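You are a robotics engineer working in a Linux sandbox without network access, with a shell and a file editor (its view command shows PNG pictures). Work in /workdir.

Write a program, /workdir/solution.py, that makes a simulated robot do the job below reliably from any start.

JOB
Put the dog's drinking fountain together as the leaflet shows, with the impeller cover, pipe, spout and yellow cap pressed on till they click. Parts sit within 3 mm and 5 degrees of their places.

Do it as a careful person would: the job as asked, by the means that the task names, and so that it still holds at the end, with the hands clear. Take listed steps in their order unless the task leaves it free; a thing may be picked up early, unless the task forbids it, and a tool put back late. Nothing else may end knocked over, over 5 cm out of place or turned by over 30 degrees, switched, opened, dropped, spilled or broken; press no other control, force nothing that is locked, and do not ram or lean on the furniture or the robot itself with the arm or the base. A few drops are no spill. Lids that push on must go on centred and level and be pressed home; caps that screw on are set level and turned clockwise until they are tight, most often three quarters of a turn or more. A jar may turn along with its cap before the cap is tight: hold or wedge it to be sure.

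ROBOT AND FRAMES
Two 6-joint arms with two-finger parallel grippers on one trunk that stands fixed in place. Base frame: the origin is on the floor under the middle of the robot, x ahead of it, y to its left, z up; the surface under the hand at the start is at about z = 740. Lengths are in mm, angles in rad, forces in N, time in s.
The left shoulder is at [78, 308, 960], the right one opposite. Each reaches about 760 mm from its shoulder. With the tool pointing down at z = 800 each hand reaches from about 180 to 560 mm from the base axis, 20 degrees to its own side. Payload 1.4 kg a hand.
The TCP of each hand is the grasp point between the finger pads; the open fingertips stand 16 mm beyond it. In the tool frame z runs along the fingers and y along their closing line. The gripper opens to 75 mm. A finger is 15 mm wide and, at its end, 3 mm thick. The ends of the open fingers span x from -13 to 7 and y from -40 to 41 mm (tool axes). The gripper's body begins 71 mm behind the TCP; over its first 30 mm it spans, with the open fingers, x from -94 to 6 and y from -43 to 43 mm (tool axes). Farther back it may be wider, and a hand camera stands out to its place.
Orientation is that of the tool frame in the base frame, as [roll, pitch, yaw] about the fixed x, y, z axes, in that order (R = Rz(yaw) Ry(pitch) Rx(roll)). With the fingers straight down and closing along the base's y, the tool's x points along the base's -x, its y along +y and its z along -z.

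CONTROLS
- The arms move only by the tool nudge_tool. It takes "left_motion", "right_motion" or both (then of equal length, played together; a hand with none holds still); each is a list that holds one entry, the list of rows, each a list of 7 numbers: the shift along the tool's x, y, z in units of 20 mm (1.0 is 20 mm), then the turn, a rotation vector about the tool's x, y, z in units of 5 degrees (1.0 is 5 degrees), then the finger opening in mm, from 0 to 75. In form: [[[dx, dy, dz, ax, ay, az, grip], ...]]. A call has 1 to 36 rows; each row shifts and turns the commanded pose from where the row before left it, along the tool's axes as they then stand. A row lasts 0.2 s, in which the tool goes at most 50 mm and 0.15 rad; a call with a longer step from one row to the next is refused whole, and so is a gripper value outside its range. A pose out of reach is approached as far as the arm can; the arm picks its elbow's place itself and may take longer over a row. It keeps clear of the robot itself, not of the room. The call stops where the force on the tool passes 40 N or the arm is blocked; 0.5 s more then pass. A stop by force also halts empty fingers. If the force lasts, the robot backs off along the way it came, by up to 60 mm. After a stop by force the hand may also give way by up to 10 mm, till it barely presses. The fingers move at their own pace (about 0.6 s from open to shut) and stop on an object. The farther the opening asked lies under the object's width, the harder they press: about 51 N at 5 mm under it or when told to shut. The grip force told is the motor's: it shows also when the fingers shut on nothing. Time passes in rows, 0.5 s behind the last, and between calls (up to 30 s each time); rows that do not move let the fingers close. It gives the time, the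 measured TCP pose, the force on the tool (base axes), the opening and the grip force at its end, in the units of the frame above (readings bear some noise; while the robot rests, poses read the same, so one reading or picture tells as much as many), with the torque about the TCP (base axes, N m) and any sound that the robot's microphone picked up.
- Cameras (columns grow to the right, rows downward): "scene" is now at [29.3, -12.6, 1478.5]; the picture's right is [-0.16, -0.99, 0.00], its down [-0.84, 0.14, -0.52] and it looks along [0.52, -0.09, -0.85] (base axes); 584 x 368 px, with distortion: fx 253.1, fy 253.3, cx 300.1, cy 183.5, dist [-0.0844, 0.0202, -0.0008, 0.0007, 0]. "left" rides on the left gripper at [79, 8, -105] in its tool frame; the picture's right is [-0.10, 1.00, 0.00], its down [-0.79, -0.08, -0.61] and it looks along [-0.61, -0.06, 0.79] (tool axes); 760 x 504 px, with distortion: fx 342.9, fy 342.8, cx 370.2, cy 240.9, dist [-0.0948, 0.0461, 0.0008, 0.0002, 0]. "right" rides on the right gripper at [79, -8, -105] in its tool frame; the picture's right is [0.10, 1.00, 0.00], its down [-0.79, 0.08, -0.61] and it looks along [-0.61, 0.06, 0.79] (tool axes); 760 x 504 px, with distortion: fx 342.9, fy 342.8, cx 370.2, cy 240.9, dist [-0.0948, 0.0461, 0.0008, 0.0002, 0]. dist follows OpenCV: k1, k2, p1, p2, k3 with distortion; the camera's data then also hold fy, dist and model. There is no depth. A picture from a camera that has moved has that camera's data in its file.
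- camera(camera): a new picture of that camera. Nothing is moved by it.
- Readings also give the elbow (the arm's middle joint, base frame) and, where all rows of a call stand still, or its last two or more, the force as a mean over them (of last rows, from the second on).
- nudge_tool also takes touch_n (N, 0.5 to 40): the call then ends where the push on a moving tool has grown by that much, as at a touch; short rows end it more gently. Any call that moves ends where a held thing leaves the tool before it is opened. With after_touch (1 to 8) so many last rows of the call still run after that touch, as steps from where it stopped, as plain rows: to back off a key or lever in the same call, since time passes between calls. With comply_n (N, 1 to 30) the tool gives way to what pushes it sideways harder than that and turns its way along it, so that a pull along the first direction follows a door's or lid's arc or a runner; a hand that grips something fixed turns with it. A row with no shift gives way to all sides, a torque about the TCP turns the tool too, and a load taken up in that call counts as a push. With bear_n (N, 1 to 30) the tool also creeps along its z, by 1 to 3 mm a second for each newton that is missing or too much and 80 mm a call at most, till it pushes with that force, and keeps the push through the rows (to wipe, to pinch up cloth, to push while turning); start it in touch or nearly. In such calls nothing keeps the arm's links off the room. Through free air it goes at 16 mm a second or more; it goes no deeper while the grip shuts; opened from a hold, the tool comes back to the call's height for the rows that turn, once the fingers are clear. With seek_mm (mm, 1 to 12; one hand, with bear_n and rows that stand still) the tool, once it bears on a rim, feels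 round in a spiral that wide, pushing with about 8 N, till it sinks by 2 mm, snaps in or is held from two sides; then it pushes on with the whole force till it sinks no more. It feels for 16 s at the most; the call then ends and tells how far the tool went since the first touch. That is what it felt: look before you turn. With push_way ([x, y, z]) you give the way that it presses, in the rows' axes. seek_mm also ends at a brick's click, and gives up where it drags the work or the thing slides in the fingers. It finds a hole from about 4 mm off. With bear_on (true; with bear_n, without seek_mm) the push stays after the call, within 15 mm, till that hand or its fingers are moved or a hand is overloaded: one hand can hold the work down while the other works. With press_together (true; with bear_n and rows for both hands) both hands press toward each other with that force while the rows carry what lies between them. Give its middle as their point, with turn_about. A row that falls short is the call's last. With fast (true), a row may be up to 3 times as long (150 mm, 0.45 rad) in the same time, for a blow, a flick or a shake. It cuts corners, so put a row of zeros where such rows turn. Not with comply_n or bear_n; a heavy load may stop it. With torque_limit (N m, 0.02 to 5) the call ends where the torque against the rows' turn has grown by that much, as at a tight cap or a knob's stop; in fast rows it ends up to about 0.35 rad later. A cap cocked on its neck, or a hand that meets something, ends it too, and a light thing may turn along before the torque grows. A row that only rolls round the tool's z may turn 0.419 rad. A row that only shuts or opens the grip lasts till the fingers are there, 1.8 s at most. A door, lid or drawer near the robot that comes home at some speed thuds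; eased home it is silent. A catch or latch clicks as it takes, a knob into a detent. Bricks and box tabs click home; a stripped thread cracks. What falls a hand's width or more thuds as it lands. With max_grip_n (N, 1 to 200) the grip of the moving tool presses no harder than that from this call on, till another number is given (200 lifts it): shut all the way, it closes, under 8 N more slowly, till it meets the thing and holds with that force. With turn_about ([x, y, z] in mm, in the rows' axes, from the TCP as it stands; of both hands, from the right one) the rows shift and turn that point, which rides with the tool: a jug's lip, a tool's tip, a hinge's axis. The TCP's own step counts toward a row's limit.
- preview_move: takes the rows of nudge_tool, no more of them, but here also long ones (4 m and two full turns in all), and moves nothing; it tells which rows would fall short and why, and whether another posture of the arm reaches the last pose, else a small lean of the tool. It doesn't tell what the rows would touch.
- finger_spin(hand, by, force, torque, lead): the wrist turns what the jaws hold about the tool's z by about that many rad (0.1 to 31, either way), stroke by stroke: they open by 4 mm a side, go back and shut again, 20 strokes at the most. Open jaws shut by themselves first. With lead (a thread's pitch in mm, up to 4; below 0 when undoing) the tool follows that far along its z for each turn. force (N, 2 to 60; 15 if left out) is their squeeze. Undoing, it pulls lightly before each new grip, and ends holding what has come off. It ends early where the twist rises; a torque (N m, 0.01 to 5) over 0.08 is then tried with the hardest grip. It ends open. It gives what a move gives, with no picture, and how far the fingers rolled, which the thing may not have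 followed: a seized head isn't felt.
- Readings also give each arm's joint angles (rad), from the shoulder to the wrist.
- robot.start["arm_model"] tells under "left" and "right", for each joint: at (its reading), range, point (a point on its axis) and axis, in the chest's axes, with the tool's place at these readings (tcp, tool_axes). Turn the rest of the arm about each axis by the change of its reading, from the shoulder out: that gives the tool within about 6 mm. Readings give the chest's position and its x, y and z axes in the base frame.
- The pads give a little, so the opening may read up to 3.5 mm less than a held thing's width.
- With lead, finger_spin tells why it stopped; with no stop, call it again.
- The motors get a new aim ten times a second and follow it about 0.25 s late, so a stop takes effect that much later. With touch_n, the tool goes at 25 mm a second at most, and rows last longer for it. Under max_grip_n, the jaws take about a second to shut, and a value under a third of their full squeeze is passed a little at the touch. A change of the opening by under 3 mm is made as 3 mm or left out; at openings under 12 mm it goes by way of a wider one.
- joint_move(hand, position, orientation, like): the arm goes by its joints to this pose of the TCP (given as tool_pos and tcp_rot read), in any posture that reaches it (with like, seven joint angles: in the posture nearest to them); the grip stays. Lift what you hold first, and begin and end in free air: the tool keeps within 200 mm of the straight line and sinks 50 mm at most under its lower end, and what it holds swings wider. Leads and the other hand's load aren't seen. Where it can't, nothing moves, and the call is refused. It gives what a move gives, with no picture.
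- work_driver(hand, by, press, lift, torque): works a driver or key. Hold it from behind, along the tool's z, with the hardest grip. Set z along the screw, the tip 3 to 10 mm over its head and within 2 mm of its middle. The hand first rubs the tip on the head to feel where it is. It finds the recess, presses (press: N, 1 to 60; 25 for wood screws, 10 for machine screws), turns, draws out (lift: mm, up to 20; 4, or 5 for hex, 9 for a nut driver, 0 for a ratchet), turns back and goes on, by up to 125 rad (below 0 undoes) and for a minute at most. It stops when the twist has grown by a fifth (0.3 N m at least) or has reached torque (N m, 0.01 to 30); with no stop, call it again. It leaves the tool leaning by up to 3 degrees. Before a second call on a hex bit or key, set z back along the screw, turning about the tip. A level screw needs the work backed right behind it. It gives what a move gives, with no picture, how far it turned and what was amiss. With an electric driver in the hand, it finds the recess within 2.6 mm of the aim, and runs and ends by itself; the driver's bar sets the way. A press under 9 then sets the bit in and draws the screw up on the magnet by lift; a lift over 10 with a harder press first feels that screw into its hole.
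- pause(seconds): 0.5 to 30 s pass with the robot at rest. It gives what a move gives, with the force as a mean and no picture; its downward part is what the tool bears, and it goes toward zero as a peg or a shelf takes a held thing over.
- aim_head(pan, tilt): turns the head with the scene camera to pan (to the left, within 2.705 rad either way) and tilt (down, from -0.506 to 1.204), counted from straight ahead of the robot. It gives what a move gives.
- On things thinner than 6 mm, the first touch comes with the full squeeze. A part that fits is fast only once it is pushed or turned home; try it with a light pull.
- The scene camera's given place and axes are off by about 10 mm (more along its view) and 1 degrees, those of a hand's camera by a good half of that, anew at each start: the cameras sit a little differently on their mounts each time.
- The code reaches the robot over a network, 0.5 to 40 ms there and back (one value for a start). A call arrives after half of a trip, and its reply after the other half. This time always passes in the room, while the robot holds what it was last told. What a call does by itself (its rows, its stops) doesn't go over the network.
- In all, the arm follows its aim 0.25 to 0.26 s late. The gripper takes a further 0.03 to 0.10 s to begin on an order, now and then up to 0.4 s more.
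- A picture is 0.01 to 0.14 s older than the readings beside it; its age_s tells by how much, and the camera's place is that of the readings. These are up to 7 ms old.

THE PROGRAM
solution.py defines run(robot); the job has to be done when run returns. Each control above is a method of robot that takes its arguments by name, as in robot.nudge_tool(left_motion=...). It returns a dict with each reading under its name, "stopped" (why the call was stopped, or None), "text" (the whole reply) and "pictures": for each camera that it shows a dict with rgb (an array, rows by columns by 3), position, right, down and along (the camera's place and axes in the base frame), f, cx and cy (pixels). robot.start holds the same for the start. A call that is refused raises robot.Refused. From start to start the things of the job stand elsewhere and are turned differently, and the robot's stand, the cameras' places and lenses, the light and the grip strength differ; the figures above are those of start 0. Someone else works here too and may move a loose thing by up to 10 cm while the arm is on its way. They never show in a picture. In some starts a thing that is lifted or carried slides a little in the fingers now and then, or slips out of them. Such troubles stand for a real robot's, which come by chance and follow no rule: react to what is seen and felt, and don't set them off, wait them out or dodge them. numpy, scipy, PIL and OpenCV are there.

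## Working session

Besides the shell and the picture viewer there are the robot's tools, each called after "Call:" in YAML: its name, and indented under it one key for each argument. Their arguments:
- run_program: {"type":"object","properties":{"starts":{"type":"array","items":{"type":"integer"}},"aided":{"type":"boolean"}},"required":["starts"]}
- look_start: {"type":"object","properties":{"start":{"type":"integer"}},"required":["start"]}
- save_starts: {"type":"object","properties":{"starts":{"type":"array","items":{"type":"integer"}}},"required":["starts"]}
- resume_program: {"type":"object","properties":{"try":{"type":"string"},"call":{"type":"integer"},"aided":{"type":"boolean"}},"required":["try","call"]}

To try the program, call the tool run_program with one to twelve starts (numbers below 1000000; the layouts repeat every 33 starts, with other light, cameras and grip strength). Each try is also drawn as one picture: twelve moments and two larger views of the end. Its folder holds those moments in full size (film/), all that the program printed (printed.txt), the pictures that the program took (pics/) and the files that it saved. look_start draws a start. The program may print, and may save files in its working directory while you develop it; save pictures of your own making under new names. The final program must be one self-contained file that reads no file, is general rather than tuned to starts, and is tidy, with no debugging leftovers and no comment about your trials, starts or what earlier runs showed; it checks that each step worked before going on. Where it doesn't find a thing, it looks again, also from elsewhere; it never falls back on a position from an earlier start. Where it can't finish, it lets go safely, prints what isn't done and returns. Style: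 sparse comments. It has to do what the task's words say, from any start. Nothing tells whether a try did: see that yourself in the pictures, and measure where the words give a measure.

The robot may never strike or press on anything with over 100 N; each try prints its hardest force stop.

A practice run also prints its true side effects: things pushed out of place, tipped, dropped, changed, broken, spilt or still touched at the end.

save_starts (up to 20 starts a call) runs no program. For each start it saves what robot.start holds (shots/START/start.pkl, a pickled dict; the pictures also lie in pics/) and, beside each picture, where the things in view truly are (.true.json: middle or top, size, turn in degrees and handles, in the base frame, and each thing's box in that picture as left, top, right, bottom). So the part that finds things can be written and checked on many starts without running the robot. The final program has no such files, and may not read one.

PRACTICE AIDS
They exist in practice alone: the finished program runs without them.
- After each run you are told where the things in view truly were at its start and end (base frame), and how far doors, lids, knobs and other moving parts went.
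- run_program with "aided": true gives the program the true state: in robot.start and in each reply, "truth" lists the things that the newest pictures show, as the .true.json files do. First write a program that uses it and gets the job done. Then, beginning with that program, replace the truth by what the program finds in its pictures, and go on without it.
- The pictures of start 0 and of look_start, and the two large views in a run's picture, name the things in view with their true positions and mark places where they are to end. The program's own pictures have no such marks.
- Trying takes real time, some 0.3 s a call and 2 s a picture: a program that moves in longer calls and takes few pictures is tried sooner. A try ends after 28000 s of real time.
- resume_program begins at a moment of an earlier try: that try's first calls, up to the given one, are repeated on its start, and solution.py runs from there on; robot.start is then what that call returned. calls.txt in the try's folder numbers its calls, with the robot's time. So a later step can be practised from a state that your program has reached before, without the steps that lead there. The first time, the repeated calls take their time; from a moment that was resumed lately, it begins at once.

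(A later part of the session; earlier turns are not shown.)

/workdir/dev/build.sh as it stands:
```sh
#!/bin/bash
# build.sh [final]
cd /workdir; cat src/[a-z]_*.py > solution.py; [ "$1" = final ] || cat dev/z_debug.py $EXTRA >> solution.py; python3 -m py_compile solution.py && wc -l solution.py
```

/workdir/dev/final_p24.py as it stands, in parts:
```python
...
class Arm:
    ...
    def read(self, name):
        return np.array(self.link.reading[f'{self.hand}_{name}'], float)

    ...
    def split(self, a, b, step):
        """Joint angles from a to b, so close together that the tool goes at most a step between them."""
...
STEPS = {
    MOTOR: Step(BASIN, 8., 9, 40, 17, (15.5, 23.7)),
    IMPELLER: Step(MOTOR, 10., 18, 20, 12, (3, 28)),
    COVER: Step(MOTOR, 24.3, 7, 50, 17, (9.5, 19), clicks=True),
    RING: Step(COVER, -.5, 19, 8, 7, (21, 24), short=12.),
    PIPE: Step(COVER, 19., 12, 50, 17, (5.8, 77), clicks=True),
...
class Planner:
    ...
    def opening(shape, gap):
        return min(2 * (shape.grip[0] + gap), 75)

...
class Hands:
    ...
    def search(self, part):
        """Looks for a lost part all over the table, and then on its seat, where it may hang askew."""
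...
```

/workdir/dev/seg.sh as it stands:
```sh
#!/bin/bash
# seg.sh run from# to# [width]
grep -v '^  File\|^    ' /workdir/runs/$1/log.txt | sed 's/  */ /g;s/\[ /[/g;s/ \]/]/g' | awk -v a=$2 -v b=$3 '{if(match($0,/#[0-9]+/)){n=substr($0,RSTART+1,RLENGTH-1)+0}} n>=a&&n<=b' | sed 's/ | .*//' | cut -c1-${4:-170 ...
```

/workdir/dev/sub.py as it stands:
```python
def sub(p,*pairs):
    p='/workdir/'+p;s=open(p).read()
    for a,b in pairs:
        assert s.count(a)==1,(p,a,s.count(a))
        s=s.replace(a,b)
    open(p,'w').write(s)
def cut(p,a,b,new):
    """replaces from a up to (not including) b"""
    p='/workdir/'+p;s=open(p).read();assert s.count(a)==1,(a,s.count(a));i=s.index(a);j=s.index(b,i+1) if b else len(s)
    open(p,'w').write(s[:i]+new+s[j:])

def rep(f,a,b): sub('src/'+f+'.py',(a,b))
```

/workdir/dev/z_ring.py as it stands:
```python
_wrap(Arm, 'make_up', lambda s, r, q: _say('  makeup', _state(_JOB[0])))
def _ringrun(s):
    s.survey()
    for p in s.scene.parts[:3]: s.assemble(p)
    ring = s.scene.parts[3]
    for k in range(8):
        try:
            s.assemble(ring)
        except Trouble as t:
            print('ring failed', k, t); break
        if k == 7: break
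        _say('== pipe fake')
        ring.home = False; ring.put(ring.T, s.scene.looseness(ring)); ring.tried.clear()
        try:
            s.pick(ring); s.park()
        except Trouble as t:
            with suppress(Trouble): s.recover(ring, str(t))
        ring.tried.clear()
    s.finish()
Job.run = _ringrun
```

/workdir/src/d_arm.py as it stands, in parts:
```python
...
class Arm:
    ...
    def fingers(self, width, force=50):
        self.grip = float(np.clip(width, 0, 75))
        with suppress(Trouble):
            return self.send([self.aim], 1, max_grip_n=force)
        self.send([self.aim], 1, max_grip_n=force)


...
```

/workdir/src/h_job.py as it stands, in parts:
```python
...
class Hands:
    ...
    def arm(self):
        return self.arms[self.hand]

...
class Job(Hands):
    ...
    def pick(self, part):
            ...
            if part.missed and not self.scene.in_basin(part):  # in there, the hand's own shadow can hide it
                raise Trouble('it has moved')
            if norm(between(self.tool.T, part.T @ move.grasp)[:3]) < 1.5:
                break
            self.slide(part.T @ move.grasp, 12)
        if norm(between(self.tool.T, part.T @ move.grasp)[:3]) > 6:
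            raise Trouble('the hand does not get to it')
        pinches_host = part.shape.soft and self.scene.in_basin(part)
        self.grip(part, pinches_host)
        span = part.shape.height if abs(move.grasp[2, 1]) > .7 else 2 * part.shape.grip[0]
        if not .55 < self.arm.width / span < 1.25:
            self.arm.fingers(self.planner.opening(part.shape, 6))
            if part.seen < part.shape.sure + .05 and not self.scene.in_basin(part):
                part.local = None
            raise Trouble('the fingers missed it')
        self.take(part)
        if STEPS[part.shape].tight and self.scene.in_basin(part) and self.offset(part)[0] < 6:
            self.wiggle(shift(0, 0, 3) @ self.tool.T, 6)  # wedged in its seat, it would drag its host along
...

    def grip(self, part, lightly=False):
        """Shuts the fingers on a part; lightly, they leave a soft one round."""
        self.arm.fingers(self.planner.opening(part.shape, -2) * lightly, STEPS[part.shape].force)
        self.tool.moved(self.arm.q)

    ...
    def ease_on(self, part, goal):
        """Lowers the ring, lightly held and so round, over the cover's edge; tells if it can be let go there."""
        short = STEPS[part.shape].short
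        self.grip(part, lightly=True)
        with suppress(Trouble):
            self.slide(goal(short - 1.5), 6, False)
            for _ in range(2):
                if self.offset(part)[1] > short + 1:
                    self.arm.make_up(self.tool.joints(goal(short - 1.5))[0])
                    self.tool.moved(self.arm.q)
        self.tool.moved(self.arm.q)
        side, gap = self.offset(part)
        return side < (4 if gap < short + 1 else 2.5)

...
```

Call:
run_program:
  starts: [1044,1037,1038,1024,1013,212,304,312,339,1029]
  aided: false

```text
start 1044: the program ran to its end; ended at 669 s after 632 calls; force stops 0; side effects: none; picture: runs/058_start1044/film.png
truly, at the start (base frame, mm): fountain basin middle [530.0, -78.0, 786.0], turned -93.0 degrees; pump motor middle [467.0, 170.0, 763.0], turned -2.0 degrees; pump impeller middle [452.0, 70.0, 763.0], turned 101.0 degrees; foam ring middle [394.0, -271.0, 761.0], turned -53.0 degrees; filter plate middle [587.0, 300.0, 761.0], turned -94.0 degrees; carbon filter middle [385.0, 344.0, 755.0], turned 51.0 degrees; carbon filter middle [385.0, 200.0, 758.0], turned -91.0 degrees; drinking dish middle [551.0, -501.0, 760.0], turned -122.0 degrees; impeller cover middle [527.0, 137.0, 764.0], turned 65.0 degrees; riser pipe middle [584.0, 88.0, 788.0], turned -91.0 degrees; dome spout middle [552.0, -265.0, 763.0], turned -143.0 degrees; spout cap middle [376.0, -445.0, 757.0], turned 35.0 degrees; drying board middle [475.0, -394.0, 744.0], turned -85.0 degrees; drying board middle [485.0, 199.0, 744.0], turned -91.0 degrees
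truly, at the end (base frame, mm): fountain basin middle [530.0, -78.0, 786.0], turned -93.0 degrees; foam ring middle [529.0, -80.0, 784.0], turned -116.0 degrees; filter plate middle [587.0, 300.0, 761.0], turned -94.0 degrees; carbon filter middle [385.0, 344.0, 755.0], turned 51.0 degrees; carbon filter middle [385.0, 200.0, 758.0], turned -91.0 degrees; drinking dish middle [551.0, -501.0, 760.0], turned -122.0 degrees; impeller cover middle [530.0, -79.0, 788.0], turned 60.0 degrees; riser pipe middle [584.0, 88.0, 788.0], turned -91.0 degrees; dome spout middle [552.0, -265.0, 763.0], turned -143.0 degrees; spout cap middle [376.0, -445.0, 757.0], turned 35.0 degrees; drying board middle [475.0, -394.0, 744.0], turned -85.0 degrees; drying board middle [485.0, 199.0, 744.0], turned -91.0 degrees

start 1037: the program ran to its end; ended at 521 s after 508 calls; force stops 0; side effects: none; picture: runs/058_start1037/film.png
truly, at the start (base frame, mm): fountain basin middle [556.0, -75.0, 786.0], turned -91.0 degrees; pump motor middle [350.0, 127.0, 760.0], turned -116.0 degrees; pump impeller middle [447.0, 74.0, 763.0], turned 89.0 degrees; foam ring middle [362.0, -345.0, 761.0], turned 22.0 degrees; filter plate middle [550.0, 340.0, 761.0], turned 35.0 degrees; carbon filter middle [550.0, 171.0, 758.0], turned 109.0 degrees; carbon filter middle [355.0, 226.0, 756.0], turned 49.0 degrees; drinking dish middle [533.0, -462.0, 762.0], turned -142.0 degrees; impeller cover middle [520.0, 98.0, 764.0], turned -90.0 degrees; riser pipe middle [585.0, 97.0, 788.0], turned -90.0 degrees; dome spout middle [515.0, -233.0, 761.0], turned 112.0 degrees; spout cap middle [410.0, -313.0, 757.0], turned 6.0 degrees; drying board middle [486.0, 208.0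, 744.0], turned -90.0 degrees; drying board middle [501.0, -390.0, 744.0], turned -70.0 degrees
truly, at the end (base frame, mm): fountain basin middle [556.0, -75.0, 786.0], turned -91.0 degrees; pump motor middle [555.0, -76.0, 762.0], turned 158.0 degrees; foam ring middle [556.0, -76.0, 784.0], turned 72.0 degrees; filter plate middle [550.0, 340.0, 761.0], turned 35.0 degrees; carbon filter middle [550.0, 171.0, 758.0], turned 109.0 degrees; carbon filter middle [355.0, 226.0, 756.0], turned 49.0 degrees; drinking dish middle [533.0, -462.0, 762.0], turned -142.0 degrees; impeller cover middle [555.0, -76.0, 788.0], turned -122.0 degrees; riser pipe middle [585.0, 97.0, 788.0], turned -90.0 degrees; dome spout middle [515.0, -233.0, 761.0], turned 112.0 degrees; spout cap middle [410.0, -313.0, 757.0], turned 6.0 degrees; drying board middle [501.0, -390.0, 744.0], turned -70.0 degrees; drying board middle [486.0, 208.0, 744.0], turned -90.0 degrees

start 1038: the program ran to its end; ended at 568 s after 550 calls; force stops 0; side effects: none; picture: runs/058_start1038/film.png
truly, at the start (base frame, mm): fountain basin middle [513.0, -201.0, 786.0], turned -103.0 degrees; pump motor middle [416.0, -47.0, 760.0], turned -41.0 degrees; pump impeller middle [548.0, 18.0, 763.0], turned 116.0 degrees; foam ring middle [402.0, -394.0, 758.0], turned -70.0 degrees; filter plate middle [623.0, 211.0, 761.0], turned -162.0 degrees; carbon filter middle [413.0, 244.0, 755.0], turned -33.0 degrees; carbon filter middle [416.0, 116.0, 758.0], turned -36.0 degrees; drinking dish middle [614.0, -566.0, 761.0], turned 147.0 degrees; impeller cover middle [465.0, 21.0, 764.0], turned -88.0 degrees; riser pipe middle [639.0, -10.0, 788.0], turned -90.0 degrees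; dome spout middle [676.0, -359.0, 760.0], turned 91.0 degrees; spout cap middle [441.0, -488.0, 757.0], turned 70.0 degrees; drying board middle [539.0, -470.0, 744.0], turned -90.0 degrees
truly, at the end (base frame, mm): fountain basin middle [513.0, -201.0, 786.0], turned -103.0 degrees; pump motor middle [514.0, -202.0, 762.0], turned -71.0 degrees; pump impeller middle [514.0, -202.0, 772.0], turned 97.0 degrees; foam ring middle [514.0, -203.0, 784.0], turned 115.0 degrees; filter plate middle [623.0, 211.0, 761.0], turned -162.0 degrees; carbon filter middle [413.0, 244.0, 755.0], turned -33.0 degrees; carbon filter middle [416.0, 116.0, 758.0], turned -36.0 degrees; drinking dish middle [614.0, -566.0, 761.0], turned 147.0 degrees; impeller cover middle [514.0, -202.0, 788.0], turned -120.0 degrees; riser pipe middle [639.0, -10.0, 788.0], turned -90.0 degrees; dome spout middle [676.0, -359.0, 760.0], turned 91.0 degrees; spout cap middle [441.0, -488.0, 757.0], turned 70.0 degrees; drying board middle [539.0, -470.0, 744.0], turned -90.0 degrees

start 1024: the program ran to its end; ended at 984 s after 626 calls; force stops 0; side effects: none; picture: runs/058_start1024/film.png
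truly, at the start (base frame, mm): fountain basin middle [516.0, -87.0, 786.0], turned 70.0 degrees; pump motor middle [361.0, 129.0, 763.0], turned -172.0 degrees; pump impeller middle [410.0, 109.0, 763.0], turned -91.0 degrees; foam ring middle [401.0, -284.0, 761.0], turned 149.0 degrees; filter plate middle [551.0, 298.0, 761.0], turned -67.0 degrees; carbon filter middle [378.0, 301.0, 758.0], turned -92.0 degrees; carbon filter middle [375.0, 211.0, 758.0], turned -92.0 degrees; drinking dish middle [577.0, -459.0, 760.0], turned -96.0 degrees; impeller cover middle [521.0, 98.0, 764.0], turned -178.0 degrees; riser pipe middle [571.0, 95.0, 788.0], turned -92.0 degrees; dome spout middle [612.0, -291.0, 761.0], turned 68.0 degrees; spout cap middle [365.0, -383.0, 757.0], turned -60.0 degrees; drying board middle [475.0, 208.0, 744.0], turned -92.0 degrees; drying board middle [480.0, -375.0, 744.0], turned -89.0 degrees
truly, at the end (base frame, mm): fountain basin middle [517.0, -88.0, 786.0], turned 71.0 degrees; pump motor middle [518.0, -89.0, 770.0], turned 165.0 degrees; foam ring middle [488.0, -38.0, 777.0], turned -112.0 degrees; filter plate middle [551.0, 298.0, 761.0], turned -67.0 degrees; carbon filter middle [378.0, 301.0, 758.0], turned -92.0 degrees; carbon filter middle [375.0, 211.0, 758.0], turned -92.0 degrees; drinking dish middle [577.0, -459.0, 760.0], turned -96.0 degrees; impeller cover middle [513.0, -114.0, 775.0], turned 166.0 degrees; riser pipe middle [571.0, 95.0, 788.0], turned -92.0 degrees; dome spout middle [612.0, -291.0, 761.0], turned 68.0 degrees; spout cap middle [365.0, -383.0, 757.0], turned -60.0 degrees; drying board middle [480.0, -375.0, 744.0], turned -89.0 degrees; drying board middle [475.0, 208.0, 744.0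], turned -92.0 degrees
ring failed 2 foam ring: it is not to be seen

start 1013: the program ran to its end; ended at 546 s after 530 calls; force stops 0; side effects: none; picture: runs/058_start1013/film.png
truly, at the start (base frame, mm): fountain basin middle [411.0, -34.0, 786.0], turned 44.0 degrees; pump motor middle [379.0, 161.0, 763.0], turned -84.0 degrees; pump impeller middle [374.0, 212.0, 763.0], turned -128.0 degrees; foam ring middle [318.0, -282.0, 761.0], turned 97.0 degrees; filter plate middle [487.0, 389.0, 761.0], turned 103.0 degrees; carbon filter middle [335.0, 379.0, 758.0], turned -43.0 degrees; carbon filter middle [494.0, 239.0, 758.0], turned -111.0 degrees; drinking dish middle [507.0, -458.0, 760.0], turned -110.0 degrees; impeller cover middle [509.0, 170.0, 764.0], turned -84.0 degrees; riser pipe middle [574.0, 177.0, 788.0], turned -84.0 degrees; dome spout middle [527.0, -231.0, 763.0], turned -90.0 degrees; spout cap middle [451.0, -294.0, 757.0], turned -33.0 degrees; drying board middle [433.0, -336.0, 744.0], turned -90.0 degrees; drying board middle [463.0, 276.0, 744.0], turned -84.0 degrees; leaflet middle [740.0, -65.0, 873.0], turned -89.0 degrees
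truly, at the end (base frame, mm): fountain basin middle [411.0, -34.0, 786.0], turned 44.0 degrees; pump motor middle [411.0, -35.0, 762.0], turned -104.0 degrees; foam ring middle [412.0, -35.0, 784.0], turned 140.0 degrees; filter plate middle [487.0, 389.0, 761.0], turned 103.0 degrees; carbon filter middle [335.0, 379.0, 758.0], turned -43.0 degrees; carbon filter middle [494.0, 239.0, 758.0], turned -111.0 degrees; drinking dish middle [507.0, -458.0, 760.0], turned -110.0 degrees; impeller cover middle [411.0, -35.0, 788.0], turned -130.0 degrees; riser pipe middle [574.0, 177.0, 788.0], turned -84.0 degrees; dome spout middle [527.0, -231.0, 763.0], turned -90.0 degrees; spout cap middle [451.0, -294.0, 757.0], turned -33.0 degrees; drying board middle [433.0, -336.0, 744.0], turned -90.0 degrees; drying board middle [463.0, 276.0, 744.0], turned -84.0 degrees

start 212: the program ran to its end; ended at 585 s after 577 calls; force stops 0; side effects: none; picture: runs/058_start212/film.png
truly, at the start (base frame, mm): fountain basin middle [556.0, -76.0, 786.0], turned -91.0 degrees; pump motor middle [350.0, 127.0, 760.0], turned -116.0 degrees; pump impeller middle [447.0, 74.0, 763.0], turned 89.0 degrees; foam ring middle [361.0, -346.0, 761.0], turned 22.0 degrees; filter plate middle [550.0, 339.0, 761.0], turned 35.0 degrees; carbon filter middle [550.0, 170.0, 758.0], turned 109.0 degrees; carbon filter middle [356.0, 226.0, 756.0], turned 49.0 degrees; drinking dish middle [532.0, -462.0, 762.0], turned -142.0 degrees; impeller cover middle [520.0, 98.0, 764.0], turned -90.0 degrees; riser pipe middle [585.0, 97.0, 788.0], turned -90.0 degrees; dome spout middle [515.0, -233.0, 761.0], turned 112.0 degrees; spout cap middle [409.0, -314.0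, 757.0], turned 6.0 degrees; drying board middle [486.0, 208.0, 744.0], turned -90.0 degrees; drying board middle [501.0, -390.0, 744.0], turned -70.0 degrees
truly, at the end (base frame, mm): fountain basin middle [556.0, -76.0, 786.0], turned -91.0 degrees; pump motor middle [554.0, -76.0, 762.0], turned 179.0 degrees; foam ring middle [555.0, -75.0, 784.0], turned 13.0 degrees; filter plate middle [550.0, 339.0, 761.0], turned 35.0 degrees; carbon filter middle [550.0, 170.0, 758.0], turned 109.0 degrees; carbon filter middle [355.0, 226.0, 756.0], turned 49.0 degrees; drinking dish middle [532.0, -462.0, 762.0], turned -142.0 degrees; impeller cover middle [554.0, -76.0, 788.0], turned -108.0 degrees; riser pipe middle [585.0, 97.0, 788.0], turned -90.0 degrees; dome spout middle [515.0, -233.0, 761.0], turned 112.0 degrees; spout cap middle [409.0, -314.0, 757.0], turned 6.0 degrees; drying board middle [501.0, -390.0, 744.0], turned -70.0 degrees; drying board middle [486.0, 208.0, 744.0], turned -90.0 degrees

start 304: the program ran to its end; ended at 560 s after 508 calls; force stops 0; side effects: none; picture: runs/058_start304/film.png
truly, at the start (base frame, mm): fountain basin middle [440.0, -65.0, 786.0], turned -91.0 degrees; pump motor middle [319.0, 142.0, 763.0], turned 0.0 degrees; pump impeller middle [353.0, 90.0, 763.0], turned 76.0 degrees; foam ring middle [370.0, -228.0, 760.0], turned -151.0 degrees; filter plate middle [502.0, 255.0, 761.0], turned -170.0 degrees; carbon filter middle [299.0, 328.0, 757.0], turned -143.0 degrees; carbon filter middle [336.0, 245.0, 758.0], turned -96.0 degrees; drinking dish middle [506.0, -421.0, 761.0], turned 94.0 degrees; impeller cover middle [410.0, 76.0, 764.0], turned -91.0 degrees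; riser pipe middle [475.0, 74.0, 788.0], turned -91.0 degrees; dome spout middle [521.0, -261.0, 761.0], turned -119.0 degrees; spout cap middle [280.0, -333.0, 757.0], turned 83.0 degrees; drying board middle [378.0, 187.0, 744.0], turned -91.0 degrees; drying board middle [389.0, -370.0, 744.0], turned -90.0 degrees; leaflet middle [679.0, -85.0, 873.0], turned -90.0 degrees
truly, at the end (base frame, mm): fountain basin middle [440.0, -65.0, 786.0], turned -91.0 degrees; pump motor middle [439.0, -66.0, 762.0], turned 11.0 degrees; foam ring middle [438.0, -66.0, 784.0], turned -120.0 degrees; filter plate middle [502.0, 255.0, 761.0], turned -170.0 degrees; carbon filter middle [299.0, 328.0, 757.0], turned -143.0 degrees; carbon filter middle [336.0, 245.0, 758.0], turned -96.0 degrees; drinking dish middle [506.0, -421.0, 761.0], turned 94.0 degrees; impeller cover middle [439.0, -66.0, 788.0], turned -150.0 degrees; riser pipe middle [475.0, 74.0, 788.0], turned -91.0 degrees; dome spout middle [521.0, -261.0, 761.0], turned -119.0 degrees; spout cap middle [280.0, -333.0, 757.0], turned 83.0 degrees; drying board middle [389.0, -370.0, 744.0], turned -90.0 degrees; drying board middle [378.0, 187.0, 744.0], turned -91.0 degrees

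start 312: the program ran to its end; ended at 497 s after 490 calls; force stops 0; side effects: none; picture: runs/058_start312/film.png
truly, at the start (base frame, mm): fountain basin middle [513.0, -201.0, 786.0], turned -103.0 degrees; pump motor middle [416.0, -47.0, 760.0], turned -41.0 degrees; pump impeller middle [548.0, 18.0, 763.0], turned 116.0 degrees; foam ring middle [402.0, -394.0, 758.0], turned -70.0 degrees; filter plate middle [623.0, 211.0, 761.0], turned -162.0 degrees; carbon filter middle [413.0, 244.0, 755.0], turned -33.0 degrees; carbon filter middle [416.0, 116.0, 758.0], turned -36.0 degrees; drinking dish middle [614.0, -566.0, 761.0], turned 147.0 degrees; impeller cover middle [465.0, 21.0, 764.0], turned -88.0 degrees; riser pipe middle [639.0, -10.0, 788.0], turned -90.0 degrees; dome spout middle [676.0, -359.0, 760.0], turned 91.0 degrees; spout cap middle [441.0, -488.0, 757.0], turned 70.0 degrees; drying board middle [539.0, -470.0, 744.0], turned -90.0 degrees
truly, at the end (base frame, mm): fountain basin middle [513.0, -201.0, 786.0], turned -103.0 degrees; pump motor middle [513.0, -201.0, 762.0], turned -74.0 degrees; pump impeller middle [512.0, -201.0, 772.0], turned 105.0 degrees; foam ring middle [512.0, -201.0, 784.0], turned -21.0 degrees; filter plate middle [623.0, 211.0, 761.0], turned -162.0 degrees; carbon filter middle [413.0, 244.0, 755.0], turned -33.0 degrees; carbon filter middle [416.0, 116.0, 758.0], turned -36.0 degrees; drinking dish middle [614.0, -566.0, 761.0], turned 147.0 degrees; impeller cover middle [513.0, -201.0, 788.0], turned -125.0 degrees; riser pipe middle [639.0, -10.0, 788.0], turned -90.0 degrees; dome spout middle [676.0, -359.0, 760.0], turned 91.0 degrees; spout cap middle [441.0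, -488.0, 757.0], turned 69.0 degrees; drying board middle [539.0, -470.0, 744.0], turned -90.0 degrees

start 339: the program ran to its end; ended at 610 s after 580 calls; force stops 0; side effects: none; picture: runs/058_start339/film.png
truly, at the start (base frame, mm): fountain basin middle [404.0, -129.0, 786.0], turned 169.0 degrees; pump motor middle [321.0, 32.0, 759.0], turned 23.0 degrees; pump impeller middle [324.0, 371.0, 750.0], turned -49.0 degrees; foam ring middle [364.0, -479.0, 761.0], turned -128.0 degrees; filter plate middle [472.0, 292.0, 761.0], turned -2.0 degrees; carbon filter middle [330.0, 217.0, 758.0], turned -12.0 degrees; carbon filter middle [344.0, 155.0, 758.0], turned -83.0 degrees; drinking dish middle [551.0, -552.0, 760.0], turned 133.0 degrees; impeller cover middle [491.0, 62.0, 764.0], turned -83.0 degrees; riser pipe middle [555.0, 70.0, 788.0], turned -83.0 degrees; dome spout middle [406.0, -353.0, 763.0], turned -129.0 degrees; spout cap middle [487.0, -378.0, 757.0], turned 60.0 degrees; drying board middle [443.0, 167.0, 744.0], turned -83.0 degrees; drying board middle [450.0, -465.0, 744.0], turned -93.0 degrees; leaflet middle [718.0, -180.0, 873.0], turned -96.0 degrees
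truly, at the end (base frame, mm): fountain basin middle [404.0, -129.0, 786.0], turned 169.0 degrees; pump motor middle [404.0, -129.0, 762.0], turned -22.0 degrees; foam ring middle [403.0, -129.0, 784.0], turned -63.0 degrees; filter plate middle [472.0, 292.0, 761.0], turned -2.0 degrees; carbon filter middle [330.0, 217.0, 758.0], turned -12.0 degrees; carbon filter middle [344.0, 155.0, 758.0], turned -83.0 degrees; drinking dish middle [551.0, -552.0, 760.0], turned 133.0 degrees; impeller cover middle [404.0, -129.0, 788.0], turned -121.0 degrees; riser pipe middle [555.0, 70.0, 788.0], turned -83.0 degrees; dome spout middle [406.0, -353.0, 763.0], turned -129.0 degrees; spout cap middle [487.0, -378.0, 757.0], turned 60.0 degrees; drying board middle [450.0, -465.0, 744.0], turned -93.0 degrees; drying board middle [443.0, 167.0, 744.0], turned -83.0 degrees

start 1029: the program ran to its end; ended at 560 s after 533 calls; force stops 0; side effects: none; picture: runs/058_start1029/film.png
truly, at the start (base frame, mm): fountain basin middle [487.0, -74.0, 786.0], turned 173.0 degrees; pump motor middle [370.0, 84.0, 760.0], turned -151.0 degrees; pump impeller middle [501.0, 80.0, 763.0], turned 117.0 degrees; foam ring middle [417.0, -234.0, 760.0], turned 177.0 degrees; filter plate middle [543.0, 238.0, 761.0], turned -93.0 degrees; carbon filter middle [418.0, 319.0, 758.0], turned 173.0 degrees; carbon filter middle [403.0, 237.0, 758.0], turned 9.0 degrees; drinking dish middle [593.0, -455.0, 760.0], turned -72.0 degrees; impeller cover middle [554.0, 78.0, 764.0], turned 10.0 degrees; riser pipe middle [604.0, 84.0, 788.0], turned -93.0 degrees; dome spout middle [403.0, -372.0, 763.0], turned 34.0 degrees; drying board middle [504.0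, -367.0, 744.0], turned -85.0 degrees; drying board middle [511.0, 200.0, 744.0], turned -93.0 degrees
truly, at the end (base frame, mm): fountain basin middle [487.0, -74.0, 786.0], turned 173.0 degrees; pump motor middle [487.0, -74.0, 762.0], turned 136.0 degrees; foam ring middle [487.0, -74.0, 784.0], turned 170.0 degrees; filter plate middle [543.0, 238.0, 761.0], turned -93.0 degrees; carbon filter middle [418.0, 319.0, 758.0], turned 173.0 degrees; carbon filter middle [403.0, 237.0, 758.0], turned 9.0 degrees; drinking dish middle [593.0, -455.0, 760.0], turned -72.0 degrees; impeller cover middle [487.0, -74.0, 788.0], turned -13.0 degrees; riser pipe middle [604.0, 84.0, 788.0], turned -93.0 degrees; dome spout middle [403.0, -372.0, 763.0], turned 34.0 degrees; spout cap middle [532.0, -308.0, 757.0], turned 126.0 degrees; drying board middle [504.0, -367.0, 744.0], turned -85.0 degrees; drying board middle [511.0, 200.0, 744.0], turned -93.0 degrees
```

```bash
cd /workdir && cp dev/final_p24.py solution.py && cat > dev/t114.py <<'E'
import glob,re,sys
n=bad=0
for d in sorted(glob.glob(f'runs/{sys.argv[1]}_*')):
    L=open(d+'/log.txt').read().split('\n');S=[re.sub(r'\s+',' ',l).replace('[ ','[').replace(' ]',']') for l in L]
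    on=False;cur=[];out=[]
    for i,l in enumerate(S):
        if l.startswith('== '): on=l.startswith('== foam')
        if not on: continue
        if l.startswith((' slid',' makeup')) and 'off[' in l: cur.append(l[1]+re.search(r'off(\[.*?\])',l).group(1))
        if l.startswith(' release') and cur:
            ok=[x for x in S[i:i+6] if x.startswith(' OK')];n+=1;bad+=not ok
            if not ok or len(cur)>3: out.append(('ok ' if ok else 'NO ')+l.split()[1]+' '+' '.join(cur))
            else: out.append(str(len(cur)))
            cur=[]
        if 'TROUBLE' in l: out.append(l)
    print(d[14:],*out,sep=' | ')
print(n,bad)
E
python dev/t114.py 058
```

```text
1013 | 1 | 1 | 3 | 2 | 3 | NO #376 s[2.3 1.2 17.5] m[1.8 1.8 16.6] m[0.7 2.2 15.4] |  TROUBLE stopped in row 1 (right hand): the held thing left the tool; the commanded pose is now the measured one #389 t406 | NO #406 s[0.2 0.1 10.7] | 2 | 1 | 1
1024 | 1 | 1 |  TROUBLE stopped in row 1 (right hand): the held thing left the tool; the commanded pose is now the measured one #291 t326 | NO #327 s[2.9 1.3 13.3] s[4.7 1.2 15.5] m[4.1 1.2 14.6] m[3.1 1.4 13.4] s[4.6 1.1 14.7] m[4. 1.4 15.1] m[3.9 1. 14.6] s[3.3 0. 15.6] m[0.3 0.3 10.6] |  TROUBLE there is no way to take it #351 t414 |  TROUBLE there is no way to take it #357 t455 |  TROUBLE the hand does not get to it #372 t528 |  TROUBLE the hand does not get to it #388 t582 |  TROUBLE stopped in row 1 (right hand): the held thing left the tool; the commanded pose is now the measured one #405 t639 | NO #469 s[2.2 1.3 12.5] |  TROUBLE stopped in row 1 (right hand): the held thing left the tool; the commanded pose is now the measured one #489 t776 | NO #559 s[-1.2 -0.4 10.2] |  TROUBLE it is not where it was #566 t874 |  TROUBLE it is not to be seen #593 t920 |  TROUBLE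 it is not to be seen #622 t973 |  TROUBLE foam ring: it is not to be seen #624 t979
1029 | ok #154 s[2.3 2.9 16.8] m[3.9 0.8 15.1] m[3.7 1.3 13.5] s[0.5 -0.4 9.6] | 1 | 1 | NO #321 s[3.1 1.9 20.9] m[4. 0.6 19.9] m[3.1 1.8 19.6] s[4.3 2. 19.5] m[5.9 1.9 18.3] m[6.4 2.6 17.7] s[3. 1.2 12.8] | 1 | 1 | 1 | 1
1037 | 1 | 1 | 1 | ok #293 s[2.9 1.5 16.1] m[4.1 -0.3 15.] m[2.5 1.9 13.6] s[-2. 0.2 9.2] | ok #352 s[3.2 0.7 16.9] m[3. 1.3 16.] m[2.6 1.2 14.3] s[0.6 -0.2 12.] | 1 | 2 | 1
1038 | 1 | 1 | 1 | 3 | NO #345 s[0.5 0.3 17.7] m[1.5 0. 16.5] m[0.2 0.6 17.3] | 1 | 1 | 1 | NO #515 s[0.1 -1.1 16.3] m[0.5 0.8 9.9] |  TROUBLE stopped in row 1 (right hand): the held thing left the tool; the commanded pose is now the measured one #526 t543 | 1
1044 | 2 |  TROUBLE it is out of reach #241 t270 | NO #250 s[-0.1 -0. 19.1] m[-0.3 0.3 18.2] m[1.3 3. 16.4] | NO #280 s[-0.8 0.2 8.2] | 1 |  TROUBLE stopped in row 1 (right hand): the held thing left the tool; the commanded pose is now the measured one #365 t400 | 1 |  TROUBLE it is out of reach #465 t498 | ok #479 s[1.3 1.4 17.5] m[2.1 1.9 16.] m[5.5 2. 13.6] s[-1.5 -0.5 8.4] | 3 | 1 | 1
212 | 3 | 1 |  TROUBLE stopped in row 2 (right hand): the held thing left the tool; the commanded pose is now the measured one #274 t299 | ok #337 s[2.9 1.9 18.7] m[4. 3.4 15.7] m[4.8 1.5 15.6] s[-0.5 -0.7 10.4] | ok #397 s[1.8 1.8 16.2] m[2.7 1.3 14.9] m[2.3 1.7 13.2] s[-0.6 0.5 10.2] | 2 | 3 | NO #536 s[4.9 2.3 15.8] m[3.5 1.5 12.9] |  TROUBLE stopped in row 1 (right hand): the held thing left the tool; the commanded pose is now the measured one #550 t559 | 2
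304 | 1 | 1 | 1 | 1 | 2 | 1 | 3 | 1
312 | 1 | 1 | 3 | 3 | 3 | 1 | 2 | 1
339 | NO #178 s[-1.1 -0.9 17.9] m[-0.9 -1.5 17.] m[-0.6 -1.2 16.3] |  TROUBLE stopped in row 1 (right hand): the held thing left the tool; the commanded pose is now the measured one #192 t230 | 1 | 1 | 1 | NO #345 s[-0.6 -0.1 13.9] m[0.1 -1.1 12.2] | NO #374 s[-1. -0.3 17.5] m[-0.9 -0.1 16.5] m[-0.9 0.1 16.] | 1 | 1 | 1 | 3 | 1
85 14
```

```bash
cd /workdir && grep -n "^== " runs/058_start1024/log.txt | tr '\n' ' '; n=$(grep "^== foam" runs/058_start1024/log.txt | sed -n 2p | sed 's/.*#\([0-9]*\).*/\1/'); bash dev/seg.sh 058_start1024 $((n+25)) $((n+110)) 130 | head -70
```

```text
3:== motor #25 t25 25:== impeller #55 t84 65:== impeller cover #109 t137 109:== foam ring #172 t206 129:== pipe fake 146:== foam ring #223 t259 165:== pipe fake 182:== foam ring #270 t306  look #248 t282 w63.6 ring [515.8 -86.6 784.1] t0.1 s0.90 seat[0.1 -0. 0.6]
 recapture ring [515.8 -86.6 784.1] t0.1 s0.90
 OK #248 t282 ring [515.8 -86.6 784.1] t0.1 s0.90 [0.1 -0. 0.6] 92/96 TRUE None
== pipe fake
 plan right cost 0.3 lean 14 seat
 look #250 t287 w67.7 ring [516. -86.5 783.3] t0.3 s0.85
 settle ring [516. -86.5 783.3] t0.3 s0.85
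 plan right cost 0.3 lean 14 seat
 look #252 t288 w67.7 ring [515.9 -86.6 783.7] t0.2 s0.90
 look #254 t290 w67.7 ring [515.9 -86.7 783.8] t0.2 s0.91
 look #256 t291 w67.7 ring [515.9 -86.7 783.8] t0.3 s0.91
 took #257 t293 w54.7
 look #260 t294 w54.7 ring [515. -88.1 801.2] t0.8 s0.82 seat[-0.8 -1.4 17.7]
 park #260 t294
 look #264 t300 w54.7 ring [367. -196.9 766.1] t0.4 s0.74
 slid #265 t302 F[-1.4 -1.3 2.7] miss [-1.7 -0.5 1.7]
 relax #266 t302 F[-0.4 0. -0.4]
 release #266 t302
 look #270 t306 w63.9 ring [366.7 -196.9 752.1] t0.1 s0.85
 settle ring [366.7 -196.9 752.1] t0.1 s0.85
== foam ring #270 t306
 plan right cost 0.4 lean 14 seat
 look #272 t307 w67.7 ring [366.6 -196.8 752.1] t0.1 s0.86
 settle ring [366.6 -196.8 752.1] t0.1 s0.86
 plan right cost 0.3 lean 14 seat
 look #274 t310 w67.7 ring [366.5 -196.8 752.1] t0.0 s0.85
 look #276 t311 w67.7 ring [366.5 -196.7 752.1] t0.1 s0.84
 took #277 t313 w47.9
 look #279 t314 w41.1 ring [366.9 -196.6 774.1] t0.3 s0.71
 look #282 t318 w39.4 ring [516.6 -86.2 871.3] t0.7 s0.75 seat[1.1 0.4 87.7]
 look #284 t320 w39.4 ring [515.8 -84.8 818.1] t0.2 s0.74 seat[0.2 1.9 34.6]
 look #286 t321 w39.4 ring [515.3 -85.3 810.1] t0.3 s0.75 seat[-0.3 1.4 26.6]
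 look #288 t322 w39.4 ring [514.8 -86.8 804.6] t0.1 s0.76 seat[-0.8 -0.1 21.1]
 slid #290 t325 F[1. 0. 0.8] w52.0 off[2.9 1.3 13.3] tilt0.8 miss [2.6 1.1 2.8]
 #291 {'stopped': 'stopped in row 1 (right hand): the held thing left the tool; the commanded pose is now the measured one'}
 TROUBLE stopped in row 1 (right hand): the held thing left the tool; the commanded pose is now the measured one #291 t326
 look #293 t327 w51.7 ring [512.6 -88.6 813.2] t0.4 s0.76 MISS1 seat[-3.1 -2. 29.7]
 recapture ring [518.8 -84.6 810.3] t25.4 s0.65
 look #296 t336 w51.7 ring [513. -88.4 812.7] t0.1 s0.50 seat[-2.6 -1.7 29.1]
 look #298 t338 w51.7 ring [514. -87.6 806.4] t0.5 s0.43 seat[-1.7 -1. 22.8]
 slid #300 t340 F[-2.1 -1.5 1.2] w51.7 off[4.7 1.2 15.5] tilt1.0 miss [4.3 1. 4.8]
 makeup #301 t341 F[-0.1 0.1 2.7] w51.7 off[4.1 1.2 14.6] tilt1.1
 makeup #302 t341 F[-3.7 -2. 1.5] w51.7 off[3.1 1.4 13.4] tilt0.7
 look #304 t342 w51.7 ring [516.9 -86.2 815.8] t13.6 s0.46 seat[-1.1 -1. 32.6]
 look #306 t345 w51.3 ring [518.2 -84.7 812.9] t0.3 s0.46 seat[3.2 -0.4 29.4]
 look #308 t346 w51.7 ring [517.1 -84.4 807.2] t0.1 s0.46 seat[2.2 -0.3 23.6]
 look #310 t347 w51.7 ring [516.7 -84.3 806.7] t0.1 s0.46 seat[1.9 -0. 23.1]
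 look #312 t348 w51.7 ring [515.3 -82.6 803.8] t0.2 s0.46 seat[0.4 1.8 20.3]
 slid #314 t350 F[-0.1 0.4 1.9] w51.3 off[4.6 1.1 14.7] tilt0.7 miss [4.4 1.1 4.]
 makeup #315 t351 F[1.6 0.4 2.3] w51.3 off[4. 1.4 15.1] tilt1.3
 makeup #316 t352 F[0.6 0.1 1.3] w51.3 off[3.9 1. 14.6] tilt1.2
 look #318 t354 w51.7 ring [515.5 -84.5 813.5] t0.3 s0.46 seat[0.7 0.3 29.9]
 look #320 t355 w51.7 ring [515.2 -83.3 812.8] t0.2 s0.46 seat[0.4 1.6 29.2]
 look #322 t356 w51.7 ring [514.7 -86. 805.3] t0.2 s0.46 seat[-0.2 -1. 21.7]
 look #324 t357 w51.7 ring [514.2 -84.9 805.5] t0.3 s0.46 seat[0. -0.9 22.]
 slid #326 t359 F[-0.9 -0.5 1.9] w51.7 off[3.3 0. 15.6] tilt0.7 miss [3.1 0.2 4.9]
 makeup #327 t360 F[-0.3 -0.9 3.7] w51.7 off[0.3 0.3 10.6] tilt0.5
 release #327 t360
 look #330 t362 w63.6 ring [514.4 -84.2 786.5] t0.0 s0.46 seat[0. -0. 3.]
 recapture ring [514.4 -84.2 786.5] t0.0 s0.46
 TAMP #330 t362
```

```bash
cd /workdir && cat > dev/t115.py <<'E'
import glob,re,sys
import numpy as np
R=[]
for d in sorted(glob.glob('runs/0[345]*')):
    try: L=open(d+'/log.txt').read().split('\n')
    except OSError: continue
    S=[re.sub(r'\s+',' ',l).replace('[ ','[').replace(' ]',']') for l in L];on=False
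    for i,l in enumerate(S):
        if l.startswith('== '): on=l.startswith('== foam')
        if on and l.startswith(' slid') and 'off[' in l and 'relerr' in S[i-1]:
            f=lambda k,x:np.array(re.search(k+r'\[(.*?)\]',x).group(1).split(),float)
            R.append((int(d[5:8]),*f('relerr',S[i-1]),*f('seat',S[i-1]),*f('off',l)))
R=np.array(R);np.set_printoptions(precision=1,suppress=True,linewidth=150)
R=R[R[:,0]>=38];print(len(R),sorted(set(R[:,0])))
for name,m in (('stuck',R[:,9]>13.3),('free',R[:,9]<=13.3)):
    print(name,m.sum(),'relerr',np.median(R[m,1:4],0),R[m,1:4].std(0),'hover',np.median(R[m,4:7],0),'off',np.median(R[m,7:],0))
E
python dev/t115.py; for s in 1013:389 1038:526 1044:365 212:274 212:550 339:192; do n=${s#*:}; echo "-- $s"; bash dev/seg.sh 058_start${s%:*} $((n-2)) $((n+4)) 105 | grep -v TROUBLE; done
```

```text
16 [np.float64(45.0)]
stuck 11 relerr [ 0.  -0.2 -1. ] [0.7 0.8 0.5] hover [ 0.1  0.2 21.8] off [ 1.8  0.9 15.7]
free 5 relerr [ 0.3 -0.1 -0.8] [0.3 0.4 0.4] hover [-0.3  0.1 21.8] off [-0.3 -0.1 10.4]
-- 1013:389
 look #387 t403 w67.5 ring [418. -28. 793.2] t36.1 s0.67
 #389 {'stopped': 'stopped in row 1 (right hand): the held thing left the tool; the commanded pose is now
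 took #390 t407 w54.9
 look #393 t409 w55.3 ring [416.6 -28.1 814.6] t36.4 s0.65 seat[2.2 1.4 33.7]
-- 1038:526
 look #525 t541 w67.9 ring [503.3 -209. 794.1] t36.9 s0.83
 #526 {'stopped': 'stopped in row 1 (right hand): the held thing left the tool; the commanded pose is now
 took #527 t544 w55.2
 look #530 t545 w55.2 ring [505.1 -208.7 815.8] t37.6 s0.52 seat[-0.8 -1.7 34.8]
-- 1044:365
 look #363 t398 w40.2 ring [528.9 -78.6 804.9] t0.2 s0.72 seat[-0.1 -1.3 21.4]
 #365 {'stopped': 'stopped in row 1 (right hand): the held thing left the tool; the commanded pose is now
 release #365 t400
 look #368 t402 w63.6 ring [528.5 -76.7 784.2] t0.0 s0.89 seat[-0.4 0.6 0.8]
 recapture ring [528.5 -76.7 784.2] t0.0 s0.89
 OK #368 t402 ring [528.5 -76.7 784.2] t0.0 s0.89 [-0.4 0.6 0.8] 90/97 TRUE None
== pipe fake
 plan right cost 0.3 lean 14 seat
-- 212:274
 look #272 t296 w42.2 ring [555. -78. 803.7] t0.2 s0.64 seat[-1.9 -0.2 20.3]
 #274 {'stopped': 'stopped in row 2 (right hand): the held thing left the tool; the commanded pose is now
 release #274 t299
 look #277 t301 w63.8 ring [556.3 -79.2 784.5] t0.0 s0.85 seat[-0.4 -1.4 1.]
 recapture ring [556.3 -79.2 784.5] t0.0 s0.85
 OK #277 t301 ring [556.3 -79.2 784.5] t0.0 s0.85 [-0.4 -1.4 1.] 86/97 TRUE None
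== pipe fake
 plan right cost 0.6 lean 28 seat
-- 212:550
 look #548 t555 w67.8 ring [560.2 -75.8 794.1] t25.3 s0.48
 #550 {'stopped': 'stopped in row 1 (right hand): the held thing left the tool; the commanded pose is now
 took #551 t560 w54.4
 look #554 t562 w54.4 ring [554.4 -78.8 806.7] t10.8 s0.75 seat[-3.8 -1.5 23.2]
-- 339:192
 look #190 t228 w68.2 ring [395.9 -132.8 794.2] t33.6 s0.83
 #192 {'stopped': 'stopped in row 1 (right hand): the held thing left the tool; the commanded pose is now
 took #193 t231 w50.6
 look #196 t234 w54.0 ring [397.1 -131.7 816.9] t34.7 s0.64 seat[-0.7 -0. 35.6]
```

```bash
cd /workdir && cp dev/src_p24/*.py src/ && cd dev && cat > p25.py <<'E'
from sub import *
rep('h_job', '''        self.grip(part, pinches_host)
''', '''        self.grip(part, 4. if pinches_host else None)
''')
rep('h_job', '''    def grip(self, part, lightly=False):
        """Shuts the fingers on a part; lightly, they leave a soft one round."""
        self.arm.fingers(self.planner.opening(part.shape, -2) * lightly, STEPS[part.shape].force)
''', '''    def grip(self, part, squeeze=None):
        """Shuts the fingers on a part, or only squeezes a soft one by so much, which leaves it round."""
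        self.arm.fingers(2 * part.shape.grip[0] - squeeze if squeeze else 0, STEPS[part.shape].force)
''')
rep('h_job', '''            self.grip(part, lightly=True)
''', '''            self.grip(part, 1.6)
''')
E
python p25.py && sed -i '/make_up/d' z_ring.py && cd .. && EXTRA=dev/z_ring.py bash dev/build.sh
```

```text
2154 solution.py
```

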